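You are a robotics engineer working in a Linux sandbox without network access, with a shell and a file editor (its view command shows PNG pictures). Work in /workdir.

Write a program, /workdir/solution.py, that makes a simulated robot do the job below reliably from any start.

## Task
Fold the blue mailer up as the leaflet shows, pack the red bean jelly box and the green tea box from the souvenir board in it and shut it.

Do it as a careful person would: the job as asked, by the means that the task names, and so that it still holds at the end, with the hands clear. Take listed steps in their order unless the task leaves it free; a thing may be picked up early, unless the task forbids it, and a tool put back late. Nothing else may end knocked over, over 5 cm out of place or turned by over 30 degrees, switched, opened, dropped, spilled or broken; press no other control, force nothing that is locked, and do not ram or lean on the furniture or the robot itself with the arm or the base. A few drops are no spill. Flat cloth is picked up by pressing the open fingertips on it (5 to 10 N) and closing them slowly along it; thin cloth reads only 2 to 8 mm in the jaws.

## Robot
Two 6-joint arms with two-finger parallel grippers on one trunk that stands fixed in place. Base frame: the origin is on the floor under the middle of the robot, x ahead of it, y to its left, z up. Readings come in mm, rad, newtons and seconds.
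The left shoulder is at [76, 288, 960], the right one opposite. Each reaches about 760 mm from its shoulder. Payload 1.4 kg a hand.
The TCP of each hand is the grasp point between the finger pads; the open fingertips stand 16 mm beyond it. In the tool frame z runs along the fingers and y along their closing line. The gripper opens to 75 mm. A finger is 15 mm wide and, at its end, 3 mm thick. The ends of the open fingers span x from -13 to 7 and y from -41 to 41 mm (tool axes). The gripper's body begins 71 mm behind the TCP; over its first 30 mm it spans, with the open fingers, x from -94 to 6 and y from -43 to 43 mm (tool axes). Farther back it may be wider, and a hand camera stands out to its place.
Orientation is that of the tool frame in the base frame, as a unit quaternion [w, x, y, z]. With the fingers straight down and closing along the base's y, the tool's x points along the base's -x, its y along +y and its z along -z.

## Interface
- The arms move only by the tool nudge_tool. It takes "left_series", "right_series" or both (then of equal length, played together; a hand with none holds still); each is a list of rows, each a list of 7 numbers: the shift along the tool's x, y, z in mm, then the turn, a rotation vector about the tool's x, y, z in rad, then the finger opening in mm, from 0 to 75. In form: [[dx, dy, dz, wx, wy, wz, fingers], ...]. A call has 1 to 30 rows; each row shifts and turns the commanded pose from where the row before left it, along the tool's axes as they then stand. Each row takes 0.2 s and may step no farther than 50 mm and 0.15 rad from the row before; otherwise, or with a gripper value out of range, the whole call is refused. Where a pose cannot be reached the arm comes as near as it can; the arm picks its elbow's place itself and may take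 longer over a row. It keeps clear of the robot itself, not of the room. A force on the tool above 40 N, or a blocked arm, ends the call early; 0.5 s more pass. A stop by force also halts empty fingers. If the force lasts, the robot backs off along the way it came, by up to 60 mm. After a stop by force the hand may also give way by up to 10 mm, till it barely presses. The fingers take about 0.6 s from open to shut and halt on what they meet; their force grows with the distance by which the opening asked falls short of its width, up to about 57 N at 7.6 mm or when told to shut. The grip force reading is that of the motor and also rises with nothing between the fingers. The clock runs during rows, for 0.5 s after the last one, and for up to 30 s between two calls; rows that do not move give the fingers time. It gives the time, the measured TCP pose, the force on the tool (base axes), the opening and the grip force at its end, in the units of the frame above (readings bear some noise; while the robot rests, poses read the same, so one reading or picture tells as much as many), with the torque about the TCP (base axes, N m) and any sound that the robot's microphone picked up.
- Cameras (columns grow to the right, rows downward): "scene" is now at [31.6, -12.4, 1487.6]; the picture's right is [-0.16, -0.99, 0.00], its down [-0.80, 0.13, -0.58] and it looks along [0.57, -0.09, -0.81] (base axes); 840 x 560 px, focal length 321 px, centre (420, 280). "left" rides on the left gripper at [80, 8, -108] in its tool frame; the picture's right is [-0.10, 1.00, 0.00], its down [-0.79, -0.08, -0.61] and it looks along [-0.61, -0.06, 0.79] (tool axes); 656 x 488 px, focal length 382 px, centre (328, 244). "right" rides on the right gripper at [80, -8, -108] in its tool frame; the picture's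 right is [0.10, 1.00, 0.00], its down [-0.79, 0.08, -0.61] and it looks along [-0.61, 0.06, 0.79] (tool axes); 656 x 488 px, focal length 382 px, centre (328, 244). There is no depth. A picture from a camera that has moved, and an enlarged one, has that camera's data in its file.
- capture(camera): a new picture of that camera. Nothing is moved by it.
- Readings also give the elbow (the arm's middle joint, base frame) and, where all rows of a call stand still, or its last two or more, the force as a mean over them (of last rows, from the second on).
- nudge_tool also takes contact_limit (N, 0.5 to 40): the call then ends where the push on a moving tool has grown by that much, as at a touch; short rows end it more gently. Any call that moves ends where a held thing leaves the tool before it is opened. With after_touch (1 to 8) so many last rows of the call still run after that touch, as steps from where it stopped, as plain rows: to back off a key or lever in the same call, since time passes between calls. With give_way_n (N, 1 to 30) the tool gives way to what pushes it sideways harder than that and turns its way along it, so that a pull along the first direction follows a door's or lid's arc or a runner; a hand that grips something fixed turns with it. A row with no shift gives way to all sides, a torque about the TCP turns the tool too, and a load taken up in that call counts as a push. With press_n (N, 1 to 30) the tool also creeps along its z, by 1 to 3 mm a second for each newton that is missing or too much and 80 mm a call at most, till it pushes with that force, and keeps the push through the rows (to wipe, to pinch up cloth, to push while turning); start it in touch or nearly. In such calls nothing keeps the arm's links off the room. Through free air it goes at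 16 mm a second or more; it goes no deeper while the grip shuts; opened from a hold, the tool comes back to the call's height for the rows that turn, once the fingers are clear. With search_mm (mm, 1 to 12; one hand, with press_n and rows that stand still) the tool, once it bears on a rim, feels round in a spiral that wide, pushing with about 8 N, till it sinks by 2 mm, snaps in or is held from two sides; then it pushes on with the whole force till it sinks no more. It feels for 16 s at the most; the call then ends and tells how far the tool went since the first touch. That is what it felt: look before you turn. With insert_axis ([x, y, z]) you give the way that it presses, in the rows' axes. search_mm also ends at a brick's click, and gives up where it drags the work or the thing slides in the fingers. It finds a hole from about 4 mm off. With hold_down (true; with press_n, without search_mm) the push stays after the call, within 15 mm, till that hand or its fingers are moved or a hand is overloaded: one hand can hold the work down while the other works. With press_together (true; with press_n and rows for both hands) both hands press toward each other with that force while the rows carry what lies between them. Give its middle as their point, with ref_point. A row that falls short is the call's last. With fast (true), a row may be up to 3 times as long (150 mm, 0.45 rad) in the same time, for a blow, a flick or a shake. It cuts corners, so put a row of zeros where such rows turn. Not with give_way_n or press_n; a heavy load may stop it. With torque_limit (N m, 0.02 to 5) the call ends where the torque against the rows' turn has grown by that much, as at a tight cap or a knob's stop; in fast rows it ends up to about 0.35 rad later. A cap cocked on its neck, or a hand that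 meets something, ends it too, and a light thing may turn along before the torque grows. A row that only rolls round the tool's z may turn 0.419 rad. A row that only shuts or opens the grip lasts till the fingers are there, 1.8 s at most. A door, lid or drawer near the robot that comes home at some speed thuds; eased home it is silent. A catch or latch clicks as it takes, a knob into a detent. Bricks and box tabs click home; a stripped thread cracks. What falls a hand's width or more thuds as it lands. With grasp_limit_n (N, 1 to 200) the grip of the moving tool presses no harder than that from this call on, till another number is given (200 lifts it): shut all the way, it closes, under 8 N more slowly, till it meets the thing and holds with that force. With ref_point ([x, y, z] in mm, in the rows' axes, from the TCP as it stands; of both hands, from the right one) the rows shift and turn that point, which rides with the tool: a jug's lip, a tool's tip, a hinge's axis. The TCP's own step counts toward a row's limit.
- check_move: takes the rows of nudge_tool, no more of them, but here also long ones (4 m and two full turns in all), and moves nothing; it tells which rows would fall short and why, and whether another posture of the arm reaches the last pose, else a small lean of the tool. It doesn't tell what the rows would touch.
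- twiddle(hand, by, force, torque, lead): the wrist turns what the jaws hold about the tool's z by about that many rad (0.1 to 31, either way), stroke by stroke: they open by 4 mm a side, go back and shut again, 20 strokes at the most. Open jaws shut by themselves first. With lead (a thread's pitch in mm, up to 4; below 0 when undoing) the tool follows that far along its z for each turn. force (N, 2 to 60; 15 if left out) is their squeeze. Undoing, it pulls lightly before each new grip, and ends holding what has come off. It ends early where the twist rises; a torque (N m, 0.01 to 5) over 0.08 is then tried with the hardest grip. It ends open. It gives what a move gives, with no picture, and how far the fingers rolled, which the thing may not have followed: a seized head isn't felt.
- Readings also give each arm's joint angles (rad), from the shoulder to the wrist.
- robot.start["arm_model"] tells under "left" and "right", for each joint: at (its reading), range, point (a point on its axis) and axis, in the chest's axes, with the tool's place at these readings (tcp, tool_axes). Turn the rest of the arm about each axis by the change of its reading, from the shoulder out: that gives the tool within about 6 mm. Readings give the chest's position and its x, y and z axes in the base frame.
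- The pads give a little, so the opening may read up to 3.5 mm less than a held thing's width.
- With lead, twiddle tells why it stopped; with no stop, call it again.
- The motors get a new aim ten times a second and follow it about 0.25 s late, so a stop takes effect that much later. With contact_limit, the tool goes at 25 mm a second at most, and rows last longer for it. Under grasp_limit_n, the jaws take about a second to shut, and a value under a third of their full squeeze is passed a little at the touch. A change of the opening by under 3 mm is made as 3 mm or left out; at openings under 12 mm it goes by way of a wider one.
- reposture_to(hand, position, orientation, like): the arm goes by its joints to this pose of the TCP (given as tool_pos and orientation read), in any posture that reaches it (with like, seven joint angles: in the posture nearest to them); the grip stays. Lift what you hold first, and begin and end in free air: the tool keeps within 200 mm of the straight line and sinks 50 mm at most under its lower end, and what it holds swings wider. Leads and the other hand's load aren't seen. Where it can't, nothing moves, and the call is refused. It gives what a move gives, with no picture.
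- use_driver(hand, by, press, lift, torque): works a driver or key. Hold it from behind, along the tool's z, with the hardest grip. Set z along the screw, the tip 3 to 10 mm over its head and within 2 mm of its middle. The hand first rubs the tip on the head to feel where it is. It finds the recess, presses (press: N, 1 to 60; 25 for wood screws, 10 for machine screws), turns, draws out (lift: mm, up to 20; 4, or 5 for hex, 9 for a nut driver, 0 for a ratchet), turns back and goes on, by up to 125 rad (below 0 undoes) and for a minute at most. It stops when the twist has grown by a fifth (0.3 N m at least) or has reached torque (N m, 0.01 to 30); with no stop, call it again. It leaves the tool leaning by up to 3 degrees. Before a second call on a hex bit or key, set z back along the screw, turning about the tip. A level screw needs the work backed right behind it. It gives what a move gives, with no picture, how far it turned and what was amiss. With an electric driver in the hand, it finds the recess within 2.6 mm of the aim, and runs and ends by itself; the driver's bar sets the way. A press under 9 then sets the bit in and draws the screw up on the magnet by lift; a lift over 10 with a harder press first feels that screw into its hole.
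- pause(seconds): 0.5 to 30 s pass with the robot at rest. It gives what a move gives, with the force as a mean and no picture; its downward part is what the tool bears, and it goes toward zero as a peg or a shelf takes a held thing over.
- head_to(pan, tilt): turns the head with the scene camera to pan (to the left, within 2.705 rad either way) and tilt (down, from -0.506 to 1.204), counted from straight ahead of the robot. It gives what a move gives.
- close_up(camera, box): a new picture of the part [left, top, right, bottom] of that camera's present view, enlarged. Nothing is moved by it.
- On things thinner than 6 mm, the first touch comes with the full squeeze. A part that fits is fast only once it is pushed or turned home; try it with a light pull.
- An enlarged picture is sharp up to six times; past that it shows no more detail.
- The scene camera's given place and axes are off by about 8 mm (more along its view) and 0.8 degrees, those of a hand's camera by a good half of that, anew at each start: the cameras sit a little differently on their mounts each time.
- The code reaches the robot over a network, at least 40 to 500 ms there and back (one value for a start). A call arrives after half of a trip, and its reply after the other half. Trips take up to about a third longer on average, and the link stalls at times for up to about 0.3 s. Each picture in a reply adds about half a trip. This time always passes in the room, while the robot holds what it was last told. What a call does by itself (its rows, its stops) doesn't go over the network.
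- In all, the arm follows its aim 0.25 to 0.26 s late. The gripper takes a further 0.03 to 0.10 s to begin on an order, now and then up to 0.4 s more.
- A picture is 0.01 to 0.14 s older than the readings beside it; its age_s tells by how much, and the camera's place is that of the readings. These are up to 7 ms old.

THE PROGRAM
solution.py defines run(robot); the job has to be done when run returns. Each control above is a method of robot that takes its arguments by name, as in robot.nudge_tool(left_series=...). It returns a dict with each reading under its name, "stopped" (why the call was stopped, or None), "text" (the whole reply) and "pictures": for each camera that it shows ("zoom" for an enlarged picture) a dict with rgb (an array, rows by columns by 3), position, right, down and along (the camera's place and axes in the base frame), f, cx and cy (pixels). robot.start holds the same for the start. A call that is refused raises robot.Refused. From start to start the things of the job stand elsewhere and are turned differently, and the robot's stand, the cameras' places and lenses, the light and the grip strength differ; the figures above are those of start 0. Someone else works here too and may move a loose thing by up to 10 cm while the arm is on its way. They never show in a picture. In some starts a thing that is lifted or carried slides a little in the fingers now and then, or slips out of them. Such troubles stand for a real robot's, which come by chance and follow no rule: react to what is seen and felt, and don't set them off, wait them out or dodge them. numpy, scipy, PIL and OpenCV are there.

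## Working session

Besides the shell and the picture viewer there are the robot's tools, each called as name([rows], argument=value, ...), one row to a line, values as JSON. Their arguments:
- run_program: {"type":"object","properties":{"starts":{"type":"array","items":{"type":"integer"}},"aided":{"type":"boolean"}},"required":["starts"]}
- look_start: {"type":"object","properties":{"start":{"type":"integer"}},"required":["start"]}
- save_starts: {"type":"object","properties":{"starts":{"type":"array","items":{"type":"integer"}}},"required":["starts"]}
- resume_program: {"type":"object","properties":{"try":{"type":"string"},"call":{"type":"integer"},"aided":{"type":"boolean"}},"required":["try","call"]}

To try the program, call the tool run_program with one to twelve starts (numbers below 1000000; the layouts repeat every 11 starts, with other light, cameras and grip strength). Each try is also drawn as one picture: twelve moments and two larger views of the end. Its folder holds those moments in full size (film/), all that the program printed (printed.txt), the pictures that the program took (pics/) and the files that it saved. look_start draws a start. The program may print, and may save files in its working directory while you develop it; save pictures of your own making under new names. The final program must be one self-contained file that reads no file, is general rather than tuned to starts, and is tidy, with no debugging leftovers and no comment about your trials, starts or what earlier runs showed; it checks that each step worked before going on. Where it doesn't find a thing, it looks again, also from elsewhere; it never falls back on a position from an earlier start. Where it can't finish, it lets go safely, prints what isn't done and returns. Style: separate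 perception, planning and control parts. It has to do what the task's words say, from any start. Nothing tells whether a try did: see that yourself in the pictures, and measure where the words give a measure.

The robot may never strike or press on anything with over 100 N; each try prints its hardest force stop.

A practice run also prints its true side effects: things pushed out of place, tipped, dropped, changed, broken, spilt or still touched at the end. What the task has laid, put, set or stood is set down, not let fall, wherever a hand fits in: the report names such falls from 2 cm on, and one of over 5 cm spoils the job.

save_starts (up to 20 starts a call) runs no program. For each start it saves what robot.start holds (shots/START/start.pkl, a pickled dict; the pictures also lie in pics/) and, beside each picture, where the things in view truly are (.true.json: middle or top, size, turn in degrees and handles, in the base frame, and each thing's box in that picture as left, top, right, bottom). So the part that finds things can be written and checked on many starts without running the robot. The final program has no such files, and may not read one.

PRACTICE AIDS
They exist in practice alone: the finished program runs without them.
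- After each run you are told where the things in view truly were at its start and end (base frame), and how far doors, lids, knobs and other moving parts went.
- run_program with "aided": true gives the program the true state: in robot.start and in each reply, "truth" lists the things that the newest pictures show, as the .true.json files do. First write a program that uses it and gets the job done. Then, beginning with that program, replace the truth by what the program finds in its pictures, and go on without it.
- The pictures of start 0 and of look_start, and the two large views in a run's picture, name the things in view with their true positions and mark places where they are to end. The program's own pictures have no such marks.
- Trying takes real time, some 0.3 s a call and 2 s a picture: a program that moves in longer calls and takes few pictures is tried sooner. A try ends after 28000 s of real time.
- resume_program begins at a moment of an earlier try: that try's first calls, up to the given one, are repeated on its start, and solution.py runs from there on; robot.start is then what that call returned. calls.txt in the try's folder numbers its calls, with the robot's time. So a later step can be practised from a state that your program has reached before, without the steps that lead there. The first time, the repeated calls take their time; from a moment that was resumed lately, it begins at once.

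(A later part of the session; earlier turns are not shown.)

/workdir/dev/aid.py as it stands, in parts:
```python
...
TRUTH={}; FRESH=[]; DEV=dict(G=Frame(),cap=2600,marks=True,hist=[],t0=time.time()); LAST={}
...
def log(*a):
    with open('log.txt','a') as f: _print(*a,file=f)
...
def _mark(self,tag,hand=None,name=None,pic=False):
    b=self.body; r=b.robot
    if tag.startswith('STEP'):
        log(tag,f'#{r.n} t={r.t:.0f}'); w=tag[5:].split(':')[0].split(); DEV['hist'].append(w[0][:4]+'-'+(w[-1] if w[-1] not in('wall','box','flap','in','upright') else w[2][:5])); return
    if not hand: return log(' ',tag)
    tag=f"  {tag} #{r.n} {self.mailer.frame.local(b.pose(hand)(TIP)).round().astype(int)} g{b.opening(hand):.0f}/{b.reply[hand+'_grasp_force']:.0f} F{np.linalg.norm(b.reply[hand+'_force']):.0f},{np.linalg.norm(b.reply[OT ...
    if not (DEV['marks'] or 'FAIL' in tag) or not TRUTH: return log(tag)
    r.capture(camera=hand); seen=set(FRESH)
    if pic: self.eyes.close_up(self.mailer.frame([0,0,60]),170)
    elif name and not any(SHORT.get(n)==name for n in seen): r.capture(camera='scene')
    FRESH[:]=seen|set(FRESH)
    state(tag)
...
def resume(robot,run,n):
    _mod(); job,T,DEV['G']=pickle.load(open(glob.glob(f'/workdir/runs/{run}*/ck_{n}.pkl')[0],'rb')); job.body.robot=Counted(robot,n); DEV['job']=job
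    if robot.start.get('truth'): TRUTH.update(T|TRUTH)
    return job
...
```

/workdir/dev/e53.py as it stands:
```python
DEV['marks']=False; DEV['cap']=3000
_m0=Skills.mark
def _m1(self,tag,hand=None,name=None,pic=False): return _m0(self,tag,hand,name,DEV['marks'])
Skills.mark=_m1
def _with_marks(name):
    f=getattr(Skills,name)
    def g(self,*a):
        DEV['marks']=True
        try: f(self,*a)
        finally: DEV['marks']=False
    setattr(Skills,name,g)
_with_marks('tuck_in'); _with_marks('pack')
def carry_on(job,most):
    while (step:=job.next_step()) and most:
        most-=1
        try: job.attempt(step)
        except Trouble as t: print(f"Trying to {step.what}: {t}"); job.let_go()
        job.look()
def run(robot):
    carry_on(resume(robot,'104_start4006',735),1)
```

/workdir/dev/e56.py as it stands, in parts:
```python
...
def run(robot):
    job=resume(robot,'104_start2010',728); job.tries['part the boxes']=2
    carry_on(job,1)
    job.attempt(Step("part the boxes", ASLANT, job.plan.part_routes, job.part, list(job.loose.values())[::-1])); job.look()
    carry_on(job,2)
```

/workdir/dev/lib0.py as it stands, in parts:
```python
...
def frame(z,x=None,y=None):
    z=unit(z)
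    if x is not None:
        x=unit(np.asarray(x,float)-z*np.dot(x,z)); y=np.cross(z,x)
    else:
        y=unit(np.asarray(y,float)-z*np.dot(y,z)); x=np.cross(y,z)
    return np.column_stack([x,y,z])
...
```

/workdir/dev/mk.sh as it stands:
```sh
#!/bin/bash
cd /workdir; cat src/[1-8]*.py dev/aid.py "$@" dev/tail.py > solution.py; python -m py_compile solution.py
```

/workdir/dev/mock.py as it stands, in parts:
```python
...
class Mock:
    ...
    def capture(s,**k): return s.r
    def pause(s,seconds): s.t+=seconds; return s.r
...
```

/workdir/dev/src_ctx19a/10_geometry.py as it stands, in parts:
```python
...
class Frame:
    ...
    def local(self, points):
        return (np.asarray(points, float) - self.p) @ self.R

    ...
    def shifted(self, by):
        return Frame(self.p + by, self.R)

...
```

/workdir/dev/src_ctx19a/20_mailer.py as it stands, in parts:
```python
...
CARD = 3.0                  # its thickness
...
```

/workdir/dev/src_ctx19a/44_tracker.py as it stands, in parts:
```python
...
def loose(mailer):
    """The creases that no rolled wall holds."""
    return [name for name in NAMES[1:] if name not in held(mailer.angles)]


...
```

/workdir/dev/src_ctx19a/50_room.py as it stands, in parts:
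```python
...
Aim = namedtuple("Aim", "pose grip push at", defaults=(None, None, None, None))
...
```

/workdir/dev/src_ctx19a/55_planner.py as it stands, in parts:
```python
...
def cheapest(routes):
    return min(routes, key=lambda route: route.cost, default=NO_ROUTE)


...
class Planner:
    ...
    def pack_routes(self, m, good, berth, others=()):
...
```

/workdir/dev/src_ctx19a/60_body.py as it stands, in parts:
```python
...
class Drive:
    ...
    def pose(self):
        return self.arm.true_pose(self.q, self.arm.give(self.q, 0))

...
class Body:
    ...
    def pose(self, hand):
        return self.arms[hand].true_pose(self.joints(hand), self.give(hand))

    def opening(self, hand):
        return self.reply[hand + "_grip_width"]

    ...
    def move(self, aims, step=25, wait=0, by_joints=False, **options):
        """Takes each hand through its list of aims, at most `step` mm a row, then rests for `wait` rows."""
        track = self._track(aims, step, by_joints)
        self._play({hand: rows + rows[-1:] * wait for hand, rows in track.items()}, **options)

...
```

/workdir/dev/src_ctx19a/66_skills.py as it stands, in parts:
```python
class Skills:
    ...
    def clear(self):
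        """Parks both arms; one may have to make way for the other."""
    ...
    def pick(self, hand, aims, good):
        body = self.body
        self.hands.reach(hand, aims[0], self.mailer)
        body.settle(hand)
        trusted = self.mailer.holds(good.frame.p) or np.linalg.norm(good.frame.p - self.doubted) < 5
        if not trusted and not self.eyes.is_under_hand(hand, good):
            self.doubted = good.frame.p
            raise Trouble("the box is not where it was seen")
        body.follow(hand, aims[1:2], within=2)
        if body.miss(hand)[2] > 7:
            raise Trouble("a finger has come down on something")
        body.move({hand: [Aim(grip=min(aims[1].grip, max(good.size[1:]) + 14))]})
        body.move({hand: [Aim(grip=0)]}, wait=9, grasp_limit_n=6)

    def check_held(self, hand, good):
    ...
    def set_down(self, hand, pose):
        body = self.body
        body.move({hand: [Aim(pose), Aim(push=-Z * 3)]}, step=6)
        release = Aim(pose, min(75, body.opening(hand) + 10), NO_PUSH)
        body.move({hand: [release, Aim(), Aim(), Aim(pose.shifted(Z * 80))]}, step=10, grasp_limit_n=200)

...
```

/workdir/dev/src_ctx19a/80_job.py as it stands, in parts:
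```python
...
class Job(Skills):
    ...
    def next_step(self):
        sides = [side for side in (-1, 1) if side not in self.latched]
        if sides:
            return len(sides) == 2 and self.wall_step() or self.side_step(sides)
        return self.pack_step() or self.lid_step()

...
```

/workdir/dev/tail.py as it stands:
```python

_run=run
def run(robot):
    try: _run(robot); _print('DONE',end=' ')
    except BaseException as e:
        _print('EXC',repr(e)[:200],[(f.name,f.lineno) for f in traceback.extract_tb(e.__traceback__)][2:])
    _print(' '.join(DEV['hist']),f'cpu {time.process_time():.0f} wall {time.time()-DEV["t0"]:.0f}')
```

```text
truly, at the start (base frame, mm): blue mailer middle [422.0, 282.0, 746.0], turned -55.0 degrees; red bean jelly box middle [566.0, -69.0, 761.0], turned 166.0 degrees; blue mailer inside top [426.0, 284.0, 748.0], turned -55.0 degrees; green tea box middle [542.0, -168.0, 762.0], turned 166.0 degrees; blue mailer left inner wall middle [309.0, 443.0, 746.0], turned to 0.0 degrees (shut 90.0, open 0.0); blue mailer left wall top middle [329.0, 414.0, 746.0], turned to 0.0 degrees (shut 90.0, open 0.0); blue mailer left outer wall middle [350.0, 385.0, 746.0], turned to -0.0 degrees (shut 90.0, open 0.0); blue mailer left front ear middle [284.0, 326.0, 746.0], turned to -0.0 degrees (shut 90.0, open 0.0); blue mailer left back ear middle [428.0, 427.0, 746.0], turned to 0.0 degrees (shut 90.0, open 0.0); blue mailer left lid wing middle [506.0, 470.0, 746.0], turned to 0.0 degrees (shut 90.0, open 0.0); blue mailer front wall middle [350.0, 231.0, 746.0], turned to 0.0 degrees (shut 90.0, open 0.0); blue mailer back wall middle [495.0, 333.0, 746.0], turned to -0.0 degrees (shut 90.0, open 0.0); blue mailer lid middle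 [567.0, 384.0, 746.0], turned to -0.0 degrees (shut 90.0, open 0.0); souvenir board middle [554.0, -121.0, 750.0], turned 166.0 degrees
truly, at the end (base frame, mm): blue mailer middle [388.0, 119.0, 746.0], turned -91.0 degrees; blue mailer inside top [392.0, 118.0, 748.0], turned -91.0 degrees; blue mailer left wall top middle [390.0, 209.0, 812.0], turned to 85.6 degrees (shut 90.0, open 0.0); blue mailer left front ear middle [358.0, 209.0, 778.0], turned to 89.5 degrees (shut 90.0, open 0.0); blue mailer left outer wall middle [390.0, 212.0, 779.0], turned to 89.6 degrees (shut 90.0, open 0.0); blue mailer left inner wall middle [390.0, 205.0, 780.0], turned to 93.7 degrees (shut 90.0, open 0.0); blue mailer left lid wing middle [391.0, 198.0, 785.0], turned to 95.9 degrees (shut 90.0, open 0.0); blue mailer left back ear middle [421.0, 208.0, 777.0], turned to 89.5 degrees (shut 90.0, open 0.0); blue mailer lid middle [389.0, 119.0, 809.0], turned to 91.4 degrees (shut 90.0, open 0.0); blue mailer front wall middle [332.0, 119.0, 779.0], turned to 89.4 degrees (shut 90.0, open 0.0); blue mailer tuck flap middle [335.0, 119.0, 778.0], turned to 88.2 degrees (shut 90.0, open 0.0)
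truly, parts that move: blue mailer left inner wall turns from 90 (shut) to 0 (open) degrees: 0 at the start, -0.1 to 101.9 on the way, 93.7 at the end; blue mailer left wall top turns from 90 (shut) to 0 (open) degrees: 0 at the start, -0.2 to 98.1 on the way, 85.6 at the end; blue mailer left outer wall turns from 90 (shut) to 0 (open) degrees: -0 at the start, -0 to 90.4 on the way, 89.6 at the end; blue mailer left front ear turns from 90 (shut) to 0 (open) degrees: -0 at the start, -10.4 to 154.4 on the way, 89.5 at the end; blue mailer left back ear turns from 90 (shut) to 0 (open) degrees: 0 at the start, -41.9 to 150.3 on the way, 89.5 at the end; blue mailer left lid wing turns from 90 (shut) to 0 (open) degrees: 0 at the start, 0 to 161.6 on the way, 95.9 at the end; blue mailer front wall turns from 90 (shut) to 0 (open) degrees: 0 at the start, 0 to 141.4 on the way, 89.4 at the end; blue mailer back wall turns from 90 (shut) to 0 (open) degrees: -0 at the start, -0 to 151.5 on the way, 91 at the end
The mailer is folded up, packed and shut.

start 7010: the program ran to its end; ended at 1556 s after 798 calls; force stops 0; side effects: none; picture: runs/111_start7010/film.png
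truly, at the start (base frame, mm): blue mailer middle [460.0, 40.0, 743.0], turned -128.0 degrees; red bean jelly box middle [440.0, -352.0, 758.0], turned -147.0 degrees; blue mailer inside top [463.0, 37.0, 744.0], turned -128.0 degrees; green tea box middle [492.0, -430.0, 757.0], turned -147.0 degrees; blue mailer left front ear middle [462.0, 184.0, 743.0], turned to -0.0 degrees (shut 90.0, open 0.0); souvenir board middle [467.0, -393.0, 746.0], turned -147.0 degrees; blue mailer front wall middle [390.0, 94.0, 743.0], turned to 0.0 degrees (shut 90.0, open 0.0); blue mailer left inner wall middle [582.0, 195.0, 743.0], turned to 0.0 degrees (shut 90.0, open 0.0); blue mailer left wall top middle [560.0, 167.0, 743.0], turned to 0.0 degrees (shut 90.0, open 0.0); blue mailer left outer wall middle [538.0, 139.0, 743.0], turned to -0.0 degrees (shut 90.0, open 0.0)
truly, at the end (base frame, mm): blue mailer middle [449.0, 94.0, 743.0], turned -67.0 degrees; red bean jelly box middle [464.0, 67.0, 755.0], turned -158.0 degrees; blue mailer inside top [452.0, 96.0, 744.0], turned -67.0 degrees; green tea box middle [441.0, 121.0, 754.0], turned -151.0 degrees; souvenir board middle [467.0, -393.0, 746.0], turned -147.0 degrees; blue mailer left wall top middle [414.0, 178.0, 807.0], turned to 93.7 degrees (shut 90.0, open 0.0); blue mailer left outer wall middle [412.0, 181.0, 775.0], turned to 89.6 degrees (shut 90.0, open 0.0); blue mailer left front ear middle [384.0, 165.0, 774.0], turned to 89.5 degrees (shut 90.0, open 0.0); blue mailer left inner wall middle [415.0, 174.0, 775.0], turned to 85.7 degrees (shut 90.0, open 0.0); blue mailer left lid wing middle [419.0, 167.0, 782.0], turned to 98.3 degrees (shut 90.0, open 0.0)
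truly, parts that move: blue mailer left front ear turns from 90 (shut) to 0 (open) degrees: -0 at the start, -7 to 152.3 on the way, 89.5 at the end; blue mailer front wall turns from 90 (shut) to 0 (open) degrees: 0 at the start, 0 to 139.8 on the way, 89.4 at the end; blue mailer left inner wall turns from 90 (shut) to 0 (open) degrees: 0 at the start, 0 to 104.6 on the way, 85.7 at the end; blue mailer left wall top turns from 90 (shut) to 0 (open) degrees: 0 at the start, 0 to 98.4 on the way, 93.7 at the end; blue mailer left outer wall turns from 90 (shut) to 0 (open) degrees: -0 at the start, -0 to 90.4 on the way, 89.6 at the end; blue mailer left back ear turns from 90 (shut) to 0 (open) degrees: 0 at the start, -30.4 to 149.2 on the way, 89.5 at the end; blue mailer right front ear turns from 90 (shut) to 0 (open) degrees: -0 at the start, -7 to 151.3 on the way, 89.5 at the end; blue mailer back wall turns from 90 (shut) to 0 (open) degrees: -0 at the start, -0.3 to 148.8 on the way, 91 at the end
Trying to pack the red bean jelly box: the box is not in the fingers as it should be
The mailer is folded up, packed and shut.

start 7011: the program ran to its end; ended at 1427 s after 758 calls; force stops 0; side effects: none; picture: runs/111_start7011/film.png
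truly, at the start (base frame, mm): blue mailer middle [455.0, -51.0, 736.0], turned -117.0 degrees; red bean jelly box middle [440.0, -319.0, 751.0], turned -151.0 degrees; blue mailer inside top [458.0, -53.0, 738.0], turned -117.0 degrees; green tea box middle [486.0, -404.0, 750.0], turned -151.0 degrees; blue mailer left front ear middle [429.0, 91.0, 736.0], turned to -0.0 degrees (shut 90.0, open 0.0); souvenir board middle [464.0, -364.0, 740.0], turned -151.0 degrees; blue mailer left inner wall middle [545.0, 124.0, 736.0], turned to 0.0 degrees (shut 90.0, open 0.0); blue mailer left wall top middle [529.0, 93.0, 736.0], turned to 0.0 degrees (shut 90.0, open 0.0); blue mailer left outer wall middle [512.0, 61.0, 736.0], turned to -0.0 degrees (shut 90.0, open 0.0)
truly, at the end (base frame, mm): blue mailer middle [439.0, 114.0, 736.0], turned -63.0 degrees; blue mailer inside top [442.0, 116.0, 738.0], turned -63.0 degrees; souvenir board middle [464.0, -364.0, 740.0], turned -151.0 degrees; blue mailer left wall top middle [397.0, 195.0, 801.0], turned to 87.8 degrees (shut 90.0, open 0.0); blue mailer left outer wall middle [396.0, 198.0, 769.0], turned to 89.6 degrees (shut 90.0, open 0.0); blue mailer left back ear middle [425.0, 209.0, 767.0], turned to 89.5 degrees (shut 90.0, open 0.0); blue mailer left inner wall middle [399.0, 191.0, 769.0], turned to 91.6 degrees (shut 90.0, open 0.0); blue mailer left front ear middle [369.0, 180.0, 768.0], turned to 89.5 degrees (shut 90.0, open 0.0); blue mailer left lid wing middle [404.0, 185.0, 775.0], turned to 97.6 degrees (shut 90.0, open 0.0); blue mailer lid middle [439.0, 115.0, 799.0], turned to 91.4 degrees (shut 90.0, open 0.0)
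truly, parts that move: blue mailer left front ear turns from 90 (shut) to 0 (open) degrees: -0 at the start, -10.2 to 149.5 on the way, 89.5 at the end; blue mailer left inner wall turns from 90 (shut) to 0 (open) degrees: 0 at the start, -0.1 to 100.5 on the way, 91.6 at the end; blue mailer left wall top turns from 90 (shut) to 0 (open) degrees: 0 at the start, -0.1 to 98.6 on the way, 87.8 at the end; blue mailer left outer wall turns from 90 (shut) to 0 (open) degrees: -0 at the start, -0 to 90.4 on the way, 89.6 at the end; blue mailer right inner wall turns from 90 (shut) to 0 (open) degrees: 0 at the start, 0 to 109.5 on the way, 89.6 at the end; blue mailer right wall top turns from 90 (shut) to 0 (open) degrees: 0 at the start, -0.2 to 98.7 on the way, 89.8 at the end; blue mailer right outer wall turns from 90 (shut) to 0 (open) degrees: -0 at the start, -0.2 to 90.4 on the way, 89.6 at the end; blue mailer right back ear turns from 90 (shut) to 0 (open) degrees: 0 at the start, -35.3 to 148.4 on the way, 89.5 at the end
The mailer is folded up, packed and shut.
```

```bash
cd /workdir; pkill -f dev/mock.py; cat /tmp/m0.txt /tmp/m1.txt | tail -4 | cut -c1-200; cat dev/verify.py; python dev/verify.py 111; grep -n -i "left the tool\|thud\|stopped" runs/111_start7004/calls.txt runs/111_start7010/calls.txt runs/111_start7000/calls.txt | cut -c1-260 | head; sed -n '700,704p' runs/111_start7004/calls.txt | cut -c1-260
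```

```text
start 7 rai-front:linf (435,180,-28|47) lif-lid:l6 fla-fearL:l-0 fol-bearL:l61 (410,275,-89|30) rol-L:l16 (440,250,-75|29) rai-R:r12 (410,275,-89|29) rol-R:r19 (410,175,-89|47) carry 8 z 122 gap 28 35
start 8 rai-front:linf (480,130,-28|56) lif-lid:l7 fla-fearL:l-0 fol-bearL:l8 (425,225,-89|60) carry 7 z 119 gap 28 25 0.1s pac-box:linf (450,120,-69|82) carry 7 z 120 gap 28 36 0.0s ok 412 calls 1013
start 9 rai-tuck:linf (390,280,-28|22) lif-lid:l7 fol-wall:l8 fol-bearL:linf (365,275,-89|18) rai-L:linf (395,200,-110|29) rai-R:r22 (380,250,-103|30) rol-R:r11 (395,225,-89|49) pac-box:linf (375,170,
start 10 rai-tuck:linf (420,230,-21|5) fol-bearL:linf (410,125,-96|16) carry 13 z 119 gap 26 20 0.1s pac-box:linf (405,195,-62|12) carry 8 z 119 gap 29 27 0.1s ok 385 calls 950s cpu 37 b17e11bb
import sys,glob,os
from PIL import Image, ImageDraw
run=sys.argv[1]
ds=sorted(glob.glob(f'runs/{run}_*'))
W,H=270,180
im=Image.new('RGB',(W*6,H*((len(ds)+1)//2)))
for k,d in enumerate(ds):
    z=sorted(glob.glob(d+'/pics/*_zoom.png'),key=lambda p:int(os.path.basename(p).split('_')[0]))
    n=[int(os.path.basename(p).split('_')[0]) for p in z]
    first=[i for i in range(len(n)) if i==0 or n[i]-n[i-1]>3]
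    multi=[i for i in first if i+1<len(n) and n[i+1]-n[i]<=3]
    for j,i in enumerate((multi[-1],first[-2],first[-1])):
        p=Image.open(z[i]).convert('RGB').crop((150,70,690,430+60)).resize((W,H)); ImageDraw.Draw(p).text((3,3),d.split('start')[1]+' '+str(n[i]),fill=(255,255,0))
        im.paste(p,(((k%2)*3+j)*W,(k//2)*H))
im.save(f'/tmp/v{run}.png')
700 1326.2 s nudge_tool
701 1327.8 s nudge_tool
702 1328.8 s nudge_tool
703 1329.6 s nudge_tool
704 1330.9 s nudge_tool
```

View /tmp/v111.png

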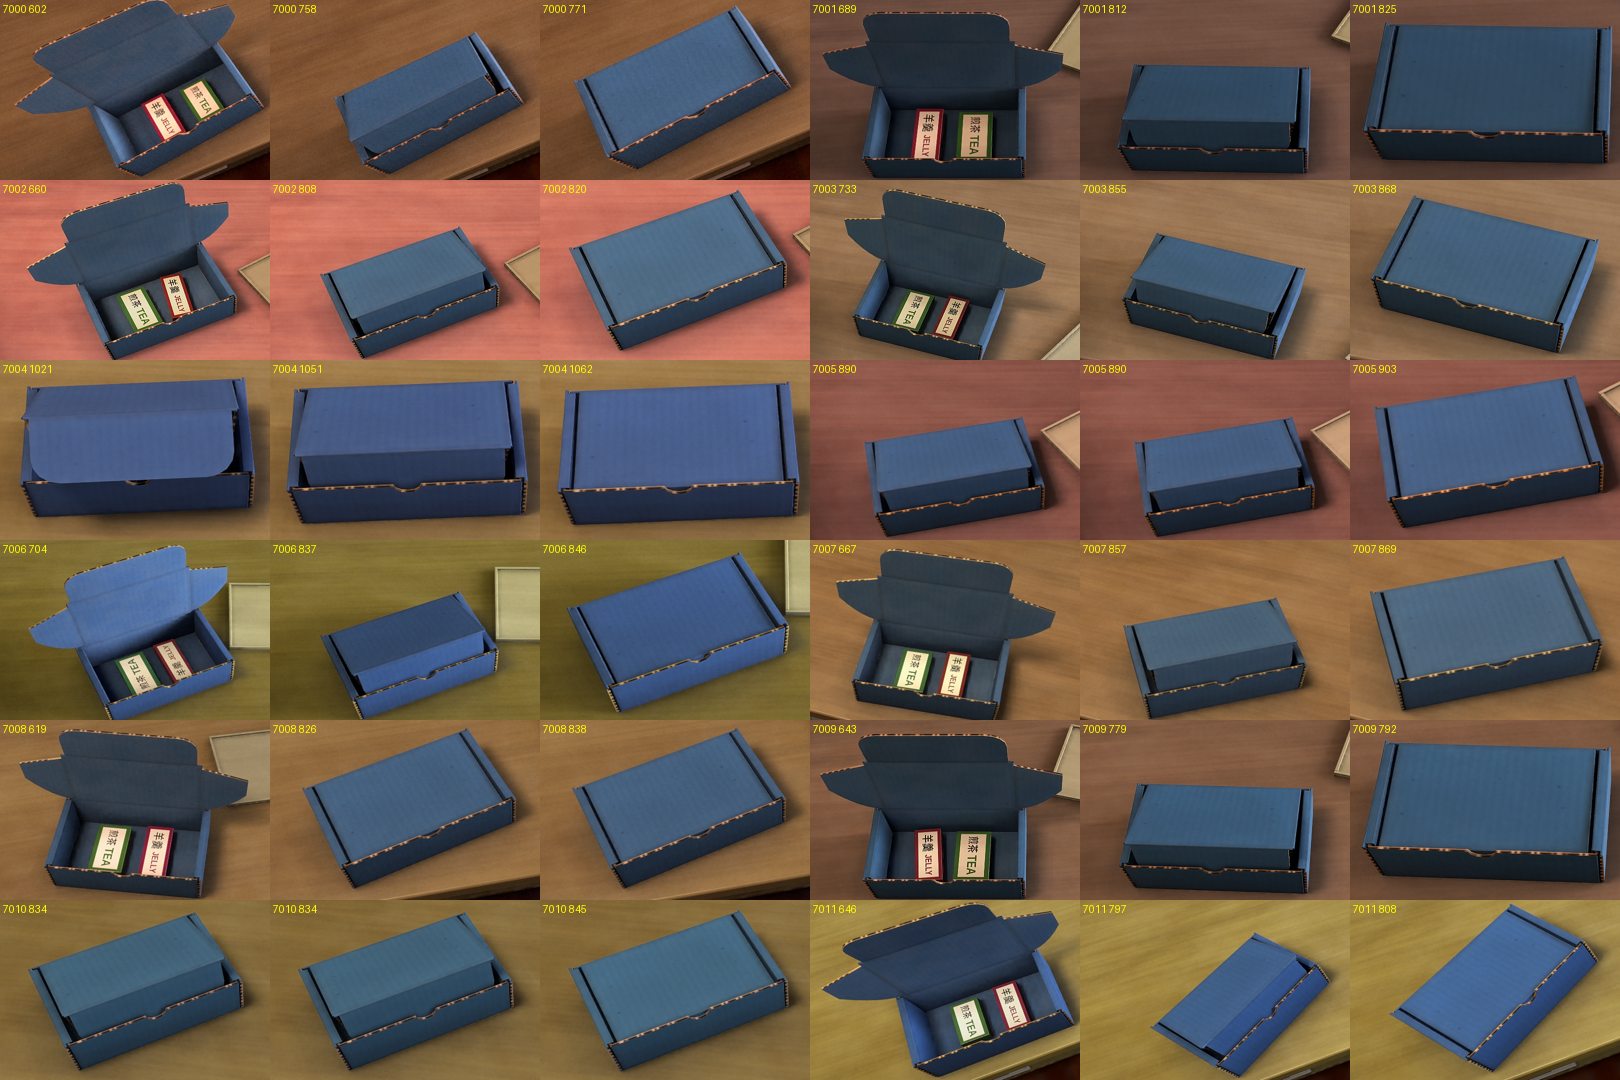

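View /workdir/runs/111_start7004/film.png

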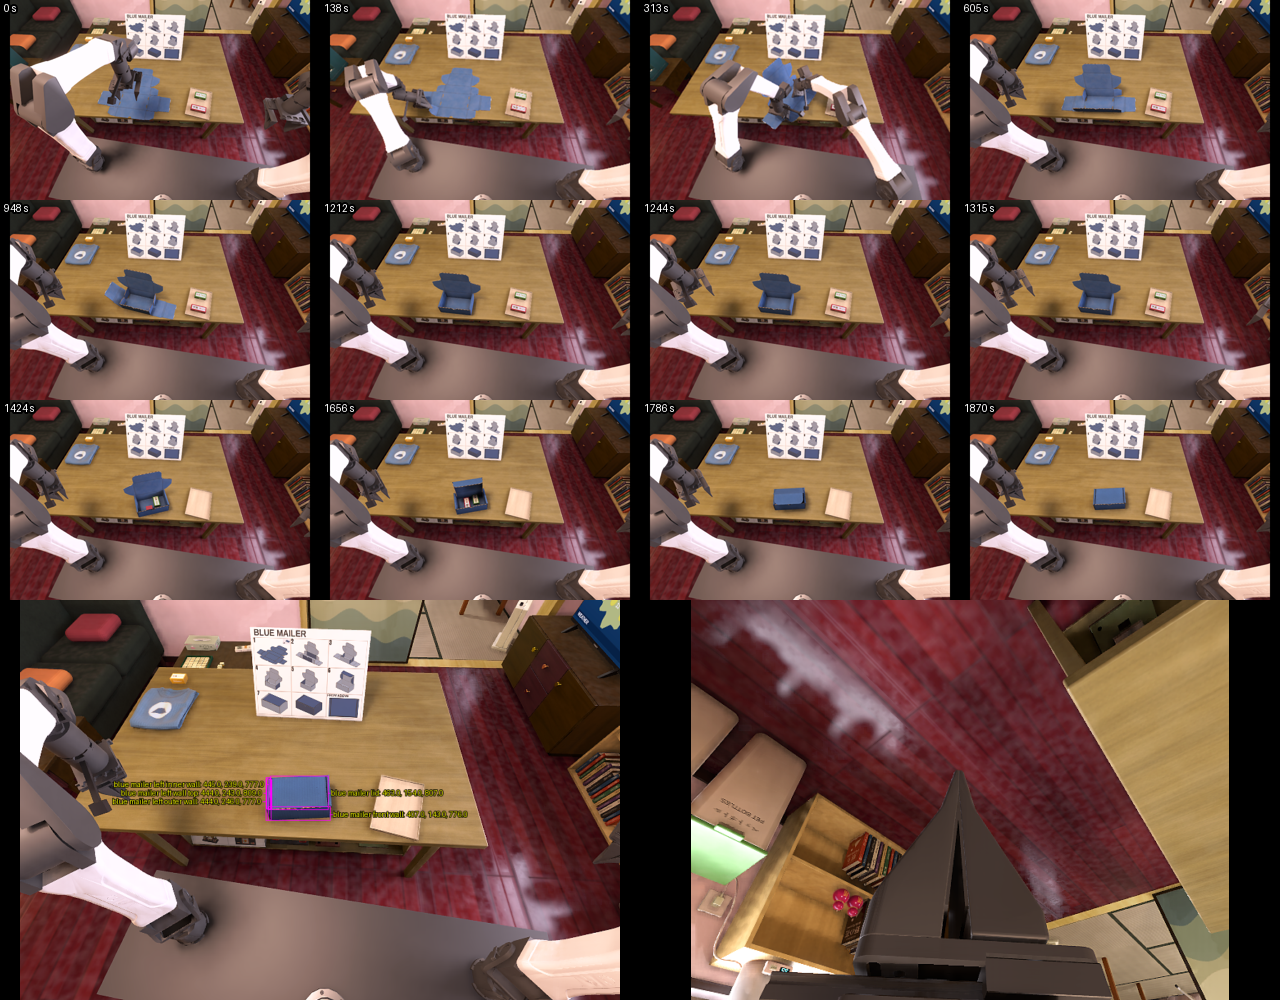

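```bash
cd /workdir; python - <<'E'
import glob,os
from PIL import Image, ImageDraw
im=Image.new('RGB',(270*6,180*3))
for r,(s,lo,hi) in enumerate(((7005,640,800),(7010,560,740),(7004,640,860))):
    z=sorted(glob.glob(f'runs/111_start{s}/pics/*_zoom.png'),key=lambda p:int(os.path.basename(p).split('_')[0]))
    n=[int(os.path.basename(p).split('_')[0]) for p in z]
    first=[i for i in range(len(n)) if (i==0 or n[i]-n[i-1]>3) and lo<n[i]<hi][:6]
    for j,i in enumerate(first):
        p=Image.open(z[i]).convert('RGB').resize((270,180)); ImageDraw.Draw(p).text((3,3),f'{s} {n[i]}',fill=(255,255,0)); im.paste(p,(j*270,r*180))
im.save('/tmp/w.png')
E
```

```text
(no output)
```

View /tmp/w.png

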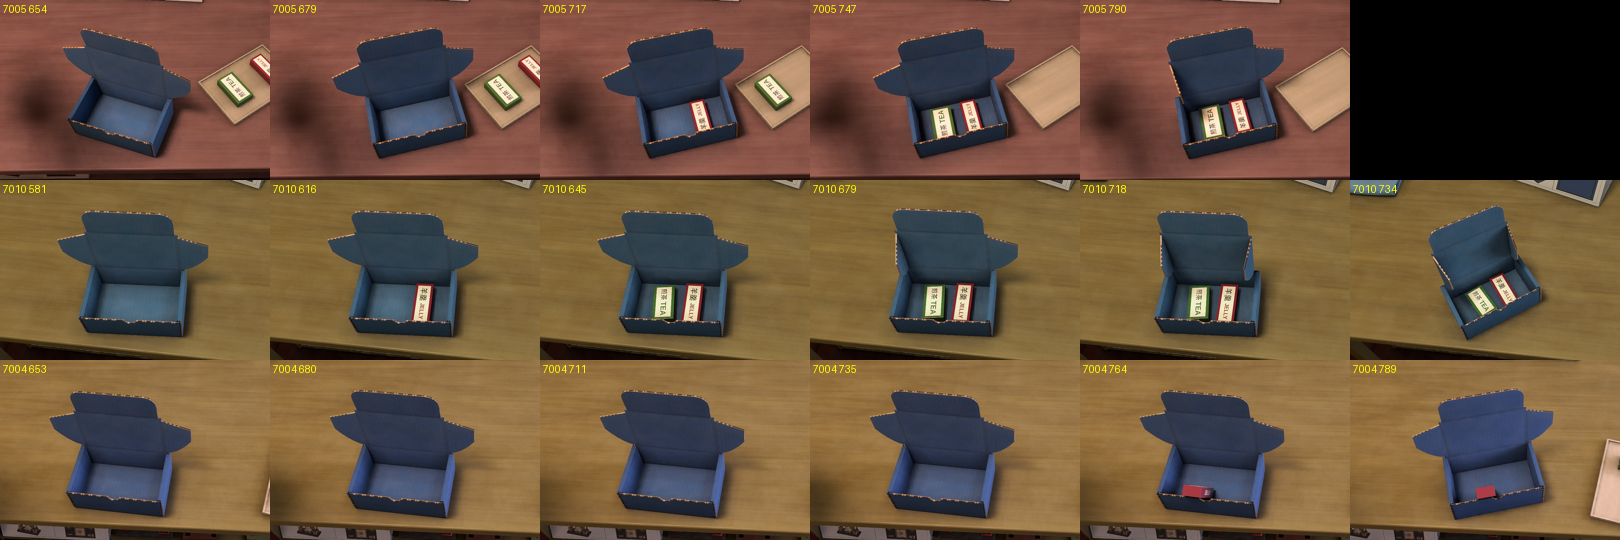

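```bash
cd /workdir && cat > dev/e57.py <<'E'
def run(robot):
    job=resume(robot,'104_start2010',728); b=job.body
    carry_on(job,1)
    step=job.next_step(); route=cheapest(step.routes(job.mailer,*step.arguments)); good=step.arguments[0]
    _,hand,aims,_=route
    job.doubted=good.frame.p
    job.pick(hand,aims,good); up=aims[2].pose.shifted(Z*10)
    def rep(t):
        b.robot.capture(camera=hand); T=TRUTH[good.name]
        log(t,b.pose(hand).local(DEV['G'](np.array(T['centre']))),'tilt',T.get('tilt',0),'open',b.opening(hand),'F',b.reply[hand+'_grasp_force'])
    rep('shut'); b.move({hand:[Aim(up)]},step=12,wait=2); rep('lifted')
    for k in range(4):
        for d in (Z,X,-Y):
            b.move({hand:[Aim(up.shifted(d*44)),Aim(up)]*8},step=46); rep(f'shake {d}')
    b.pause(30); rep('30 s')
    job.set_down(hand,aims[1].pose); job.clear()
E
bash dev/mk.sh dev/e53.py dev/e57.py
```

```text
(no output)
```

resume_program(try="104_start2010", call=728, aided=true)

```text
start 2010: the program ran to its end; ended at 1570 s after 68 calls; force stops 0; side effects: none; picture: runs/112_start2010/film.png
truly, at the start (base frame, mm): blue mailer middle [451.0, 256.0, 744.0], turned -89.0 degrees; red bean jelly box middle [445.0, -146.0, 759.0], turned -98.0 degrees; blue mailer inside top [455.0, 256.0, 746.0], turned -89.0 degrees; green tea box middle [542.0, -159.0, 758.0], turned -98.0 degrees; blue mailer front wall middle [362.0, 255.0, 744.0], turned to 0.0 degrees (shut 90.0, open 0.0); blue mailer right front ear middle [365.0, 140.0, 744.0], turned to -0.0 degrees (shut 90.0, open 0.0); blue mailer right outer wall middle [453.0, 130.0, 744.0], turned to -0.0 degrees (shut 90.0, open 0.0); blue mailer right wall top middle [453.0, 94.0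, 744.0], turned to 0.0 degrees (shut 90.0, open 0.0); blue mailer left front ear middle [361.0, 370.0, 744.0], turned to -0.0 degrees (shut 90.0, open 0.0); blue mailer right inner wall middle [454.0, 59.0, 744.0], turned to 0.0 degrees (shut 90.0, open 0.0); blue mailer back wall middle [540.0, 257.0, 744.0], turned to -0.0 degrees (shut 90.0, open 0.0); blue mailer right back ear middle [540.0, 142.0, 744.0], turned to 0.0 degrees (shut 90.0, open 0.0); blue mailer left outer wall middle [449.0, 382.0, 744.0], turned to -0.0 degrees (shut 90.0, open 0.0); blue mailer left wall top middle [448.0, 418.0, 744.0], turned to 0.0 degrees (shut 90.0, open 0.0); blue mailer left back ear middle [537.0, 372.0, 744.0], turned to 0.0 degrees (shut 90.0, open 0.0); blue mailer lid middle [627.0, 259.0, 744.0], turned to -0.0 degrees (shut 90.0, open 0.0)
truly, at the end (base frame, mm): blue mailer middle [438.0, 102.0, 744.0], turned -88.0 degrees; red bean jelly box middle [464.0, -147.0, 759.0], turned -103.0 degrees; blue mailer inside top [442.0, 102.0, 746.0], turned -88.0 degrees; green tea box middle [531.0, -162.0, 758.0], turned -103.0 degrees; blue mailer left lid wing middle [493.0, 210.0, 864.0], turned to 0.1 degrees (shut 90.0, open 0.0); blue mailer left wall top middle [436.0, 192.0, 810.0], turned to 83.3 degrees (shut 90.0, open 0.0); blue mailer left outer wall middle [435.0, 196.0, 777.0], turned to 89.6 degrees (shut 90.0, open 0.0); blue mailer left inner wall middle [436.0, 188.0, 778.0], turned to 96.0 degrees (shut 90.0, open 0.0); blue mailer tuck flap middle [494.0, 104.0, 948.0], turned to 6.3 degrees (shut 90.0, open 0.0)
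truly, parts that move: blue mailer front wall turns from 90 (shut) to 0 (open) degrees: 0 at the start, 0 to 89.1 on the way, 89.1 at the end; blue mailer right front ear turns from 90 (shut) to 0 (open) degrees: -0 at the start, -0 to -0 on the way, -0 at the end; blue mailer right outer wall turns from 90 (shut) to 0 (open) degrees: -0 at the start, -0 to 89.6 on the way, 89.6 at the end; blue mailer right wall top turns from 90 (shut) to 0 (open) degrees: 0 at the start, 0 to 83.7 on the way, 83.7 at the end; blue mailer left front ear turns from 90 (shut) to 0 (open) degrees: -0 at the start, -0 to 89.5 on the way, 89.5 at the end; blue mailer right inner wall turns from 90 (shut) to 0 (open) degrees: 0 at the start, 0 to 95.6 on the way, 95.6 at the end; blue mailer back wall turns from 90 (shut) to 0 (open) degrees: -0 at the start, -0 to 89.4 on the way, 89.4 at the end; blue mailer right back ear turns from 90 (shut) to 0 (open) degrees: 0 at the start, 0 to 0 on the way, 0 at the end
DONE part-boxes cpu 6 wall 201
```

```bash
cd /workdir && cp dev/sol_111.py solution.py && cat runs/112_start2010/log.txt | cut -c1-160 | tail -22
```

```text
GOOD red (array([ 462.9, -144.9]), 78, array([89.1, 35. , 21. ])) err [ 1.  -0.6 -0.5]
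GOOD gre (array([ 534.7, -161.6]), 78, array([68.6, 37.4, 20.1])) err [ 1.7 -0.4  0. ]
  pick #749 [244  15  16] g75/0 F4,2
  pick #750 [244  14  15] g49/0 F2,3
  pick #751 [244  14  15] g36/6 F2,2
shut [ 3.1  0.8 11.3] tilt 0 open 35.6 F 6.2
lifted [ 4.5  1.4 11.9] tilt 1 open 35.6 F 5.9
shake [0. 0. 1.] [ 4.7  0.6 13.5] tilt 0 open 35.4 F 6.3
shake [1. 0. 0.] [ 6.5  0.9 15.2] tilt 0 open 35.4 F 5.8
shake [-0. -1. -0.] [ 4.6  0.8 13.7] tilt 1 open 35.4 F 6.4
shake [0. 0. 1.] [ 5.6  0.4 13.8] tilt 0 open 35.4 F 6.2
shake [1. 0. 0.] [ 8.1  1.1 17.1] tilt 1 open 35.4 F 5.3
shake [-0. -1. -0.] [ 7.5  0.1 17.1] tilt 1 open 35.4 F 4.9
shake [0. 0. 1.] [ 8.4  0.4 17.3] tilt 1 open 35.4 F 5.2
shake [1. 0. 0.] [ 7.6  0.4 17.9] tilt 1 open 35.4 F 5.4
shake [-0. -1. -0.] [ 7.4  0.9 17.3] tilt 1 open 35.4 F 5.6
shake [0. 0. 1.] [ 8.1  0.9 16.3] tilt 1 open 35.4 F 5.8
shake [1. 0. 0.] [12.   0.9 21.8] tilt 2 open 35.4 F 5.3
shake [-0. -1. -0.] [10.4  0.8 20.4] tilt 2 open 35.4 F 5.3
30 s [10.7  0.5 20.2] tilt 2 open 35.4 F 5.1
  set_down #793 [245  19  20] g35/6 F11,2
  set_down #794 [246  20  94] g46/0 F5,2
```

```bash
cd /workdir && cat > dev/e57.py <<'E'
def run(robot):
    job=resume(robot,'104_start2010',728); b=job.body
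    carry_on(job,1)
    for good,force in zip(job.loose.values(),(10,18)):
        _,hand,aims,_=cheapest(job.plan.pack_routes(job.mailer,good,(29,4,CARD)))
        job.doubted=good.frame.p
        job.pick(hand,aims,good); up=aims[2].pose.shifted(Z*10)
        b.move({hand: [Aim(grip=0)]}, wait=9, grasp_limit_n=force)
        def rep(t):
            b.robot.capture(camera=hand); T=TRUTH[good.name]
            log(t,b.pose(hand).local(DEV['G'](np.array(T['centre']))),'tilt',T.get('tilt',0),'open',b.opening(hand),'F',b.reply[hand+'_grasp_force'])
        rep('shut'); b.move({hand:[Aim(up)]},step=12,wait=2); rep('lifted')
        for k in range(4 if force==10 else 0):
            b.move({hand:[Aim(up.shifted(X*44)),Aim(up)]*8},step=46); rep('shake')
        b.move({hand: [Aim(grip=0)]}, wait=9, grasp_limit_n=18); rep('18')
        job.set_down(hand,aims[1].pose); job.clear()
        log(TRUTH[good.name])
E
bash dev/mk.sh dev/e53.py dev/e57.py
```

```text
(no output)
```

resume_program(try="104_start2010", call=728, aided=true)

```text
start 2010: the program ran to its end; ended at 1513 s after 61 calls; force stops 0; side effects: none; picture: runs/113_start2010/film.png
truly, at the start (base frame, mm): blue mailer middle [451.0, 256.0, 744.0], turned -89.0 degrees; red bean jelly box middle [445.0, -146.0, 759.0], turned -98.0 degrees; blue mailer inside top [455.0, 256.0, 746.0], turned -89.0 degrees; green tea box middle [542.0, -159.0, 758.0], turned -98.0 degrees; blue mailer front wall middle [362.0, 255.0, 744.0], turned to 0.0 degrees (shut 90.0, open 0.0); blue mailer right front ear middle [365.0, 140.0, 744.0], turned to -0.0 degrees (shut 90.0, open 0.0); blue mailer right outer wall middle [453.0, 130.0, 744.0], turned to -0.0 degrees (shut 90.0,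 open 0.0); blue mailer right wall top middle [453.0, 94.0, 744.0], turned to 0.0 degrees (shut 90.0, open 0.0); blue mailer left front ear middle [361.0, 370.0, 744.0], turned to -0.0 degrees (shut 90.0, open 0.0); blue mailer right inner wall middle [454.0, 59.0, 744.0], turned to 0.0 degrees (shut 90.0, open 0.0); blue mailer back wall middle [540.0, 257.0, 744.0], turned to -0.0 degrees (shut 90.0, open 0.0); blue mailer right back ear middle [540.0, 142.0, 744.0], turned to 0.0 degrees (shut 90.0, open 0.0); blue mailer left outer wall middle [449.0, 382.0, 744.0], turned to -0.0 degrees (shut 90.0, open 0.0); blue mailer left wall top middle [448.0, 418.0, 744.0], turned to 0.0 degrees (shut 90.0, open 0.0); blue mailer left back ear middle [537.0, 372.0, 744.0], turned to 0.0 degrees (shut 90.0, open 0.0); blue mailer lid middle [627.0, 259.0, 744.0], turned to -0.0 degrees (shut 90.0, open 0.0)
truly, at the end (base frame, mm): blue mailer middle [438.0, 102.0, 744.0], turned -88.0 degrees; red bean jelly box middle [459.0, -151.0, 759.0], turned -103.0 degrees; blue mailer inside top [442.0, 102.0, 746.0], turned -88.0 degrees; green tea box middle [531.0, -163.0, 758.0], turned -104.0 degrees; blue mailer left lid wing middle [493.0, 210.0, 864.0], turned to 0.1 degrees (shut 90.0, open 0.0); blue mailer left wall top middle [436.0, 192.0, 810.0], turned to 83.3 degrees (shut 90.0, open 0.0); blue mailer left outer wall middle [435.0, 196.0, 777.0], turned to 89.6 degrees (shut 90.0, open 0.0); blue mailer left inner wall middle [436.0, 188.0, 778.0], turned to 96.0 degrees (shut 90.0, open 0.0); blue mailer tuck flap middle [494.0, 104.0, 948.0], turned to 6.3 degrees (shut 90.0, open 0.0)
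truly, parts that move: blue mailer front wall turns from 90 (shut) to 0 (open) degrees: 0 at the start, 0 to 89.1 on the way, 89.1 at the end; blue mailer right front ear turns from 90 (shut) to 0 (open) degrees: -0 at the start, -0 to -0 on the way, -0 at the end; blue mailer right outer wall turns from 90 (shut) to 0 (open) degrees: -0 at the start, -0 to 89.6 on the way, 89.6 at the end; blue mailer right wall top turns from 90 (shut) to 0 (open) degrees: 0 at the start, 0 to 83.7 on the way, 83.7 at the end; blue mailer left front ear turns from 90 (shut) to 0 (open) degrees: -0 at the start, -0 to 89.5 on the way, 89.5 at the end; blue mailer right inner wall turns from 90 (shut) to 0 (open) degrees: 0 at the start, 0 to 95.6 on the way, 95.6 at the end; blue mailer back wall turns from 90 (shut) to 0 (open) degrees: -0 at the start, -0 to 89.4 on the way, 89.4 at the end; blue mailer right back ear turns from 90 (shut) to 0 (open) degrees: 0 at the start, 0 to 0 on the way, 0 at the end
DONE part-boxes cpu 5 wall 148
```

```bash
cd /workdir && cp dev/sol_111.py solution.py && cat runs/113_start2010/log.txt | grep -v "^  pick\|set_down" | cut -c1-260 | tail -14
```

```text
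GOOD red (array([ 462.9, -144.9]), 78, array([89.1, 35. , 21. ])) err [ 1.  -0.6 -0.5]
GOOD gre (array([ 536.4, -162.9]), 77, array([68.6, 37.7, 20.1])) err [ 1.5 -0.6  0. ]
shut [ 2.1  1.4 10.8] tilt 0 open 35.4 F 8.8
lifted [ 1.9  0.1 10.9] tilt 1 open 35.4 F 8.8
shake [ 3.   0.7 10.5] tilt 1 open 35.4 F 9.0
shake [ 3.1  1.1 13.3] tilt 1 open 35.4 F 8.5
shake [ 4.2  1.  12.3] tilt 0 open 35.4 F 8.6
shake [ 3.5 -0.1 12.5] tilt 0 open 35.4 F 9.0
18 [ 4.   0.9 13.3] tilt 0 open 34.8 F 17.8
{'name': 'red bean jelly box', 'centre': [459.0, -151.0, 759.0], 'size': [89.0, 36.0, 20.0], 'yaw': -103.0, 'tilt': 0, 'foot_top_z': [749.0, 769.0]}
shut [ 3.2  0.7 11.8] tilt 0 open 38.0 F 15.1
lifted [ 2.5  1.2 12.5] tilt 1 open 38.0 F 14.6
18 [ 3.7  0.7 12.2] tilt 1 open 38.0 F 14.8
{'name': 'green tea box', 'centre': [531.0, -163.0, 758.0], 'size': [70.0, 39.0, 19.0], 'yaw': -104.0, 'tilt': 0, 'foot_top_z': [749.0, 768.0]}
```

```bash
cd /workdir && python - <<'E'
def sub(f,a,b):
    s=open(f).read(); assert s.count(a)==1,(f,a,s.count(a)); open(f,'w').write(s.replace(a,b))
sub('src/66_skills.py','''        body.move({hand: [Aim(grip=0)]}, wait=9, grasp_limit_n=6)
''','''        for squeeze in (6, 10):                 # the jaws meet the box softly, and then hold it more firmly
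            body.move({hand: [Aim(grip=0)]}, wait=9, grasp_limit_n=squeeze)
''')
E
cat src/[1-8]*.py > solution.py && python -m py_compile solution.py && diff dev/sol_111.py solution.py; cp solution.py dev/sol_114.py
```

```text
2298c2298,2299
<         body.move({hand: [Aim(grip=0)]}, wait=9, grasp_limit_n=6)
---
>         for squeeze in (6, 10):                 # the jaws meet the box softly, and then hold it more firmly
>             body.move({hand: [Aim(grip=0)]}, wait=9, grasp_limit_n=squeeze)
```

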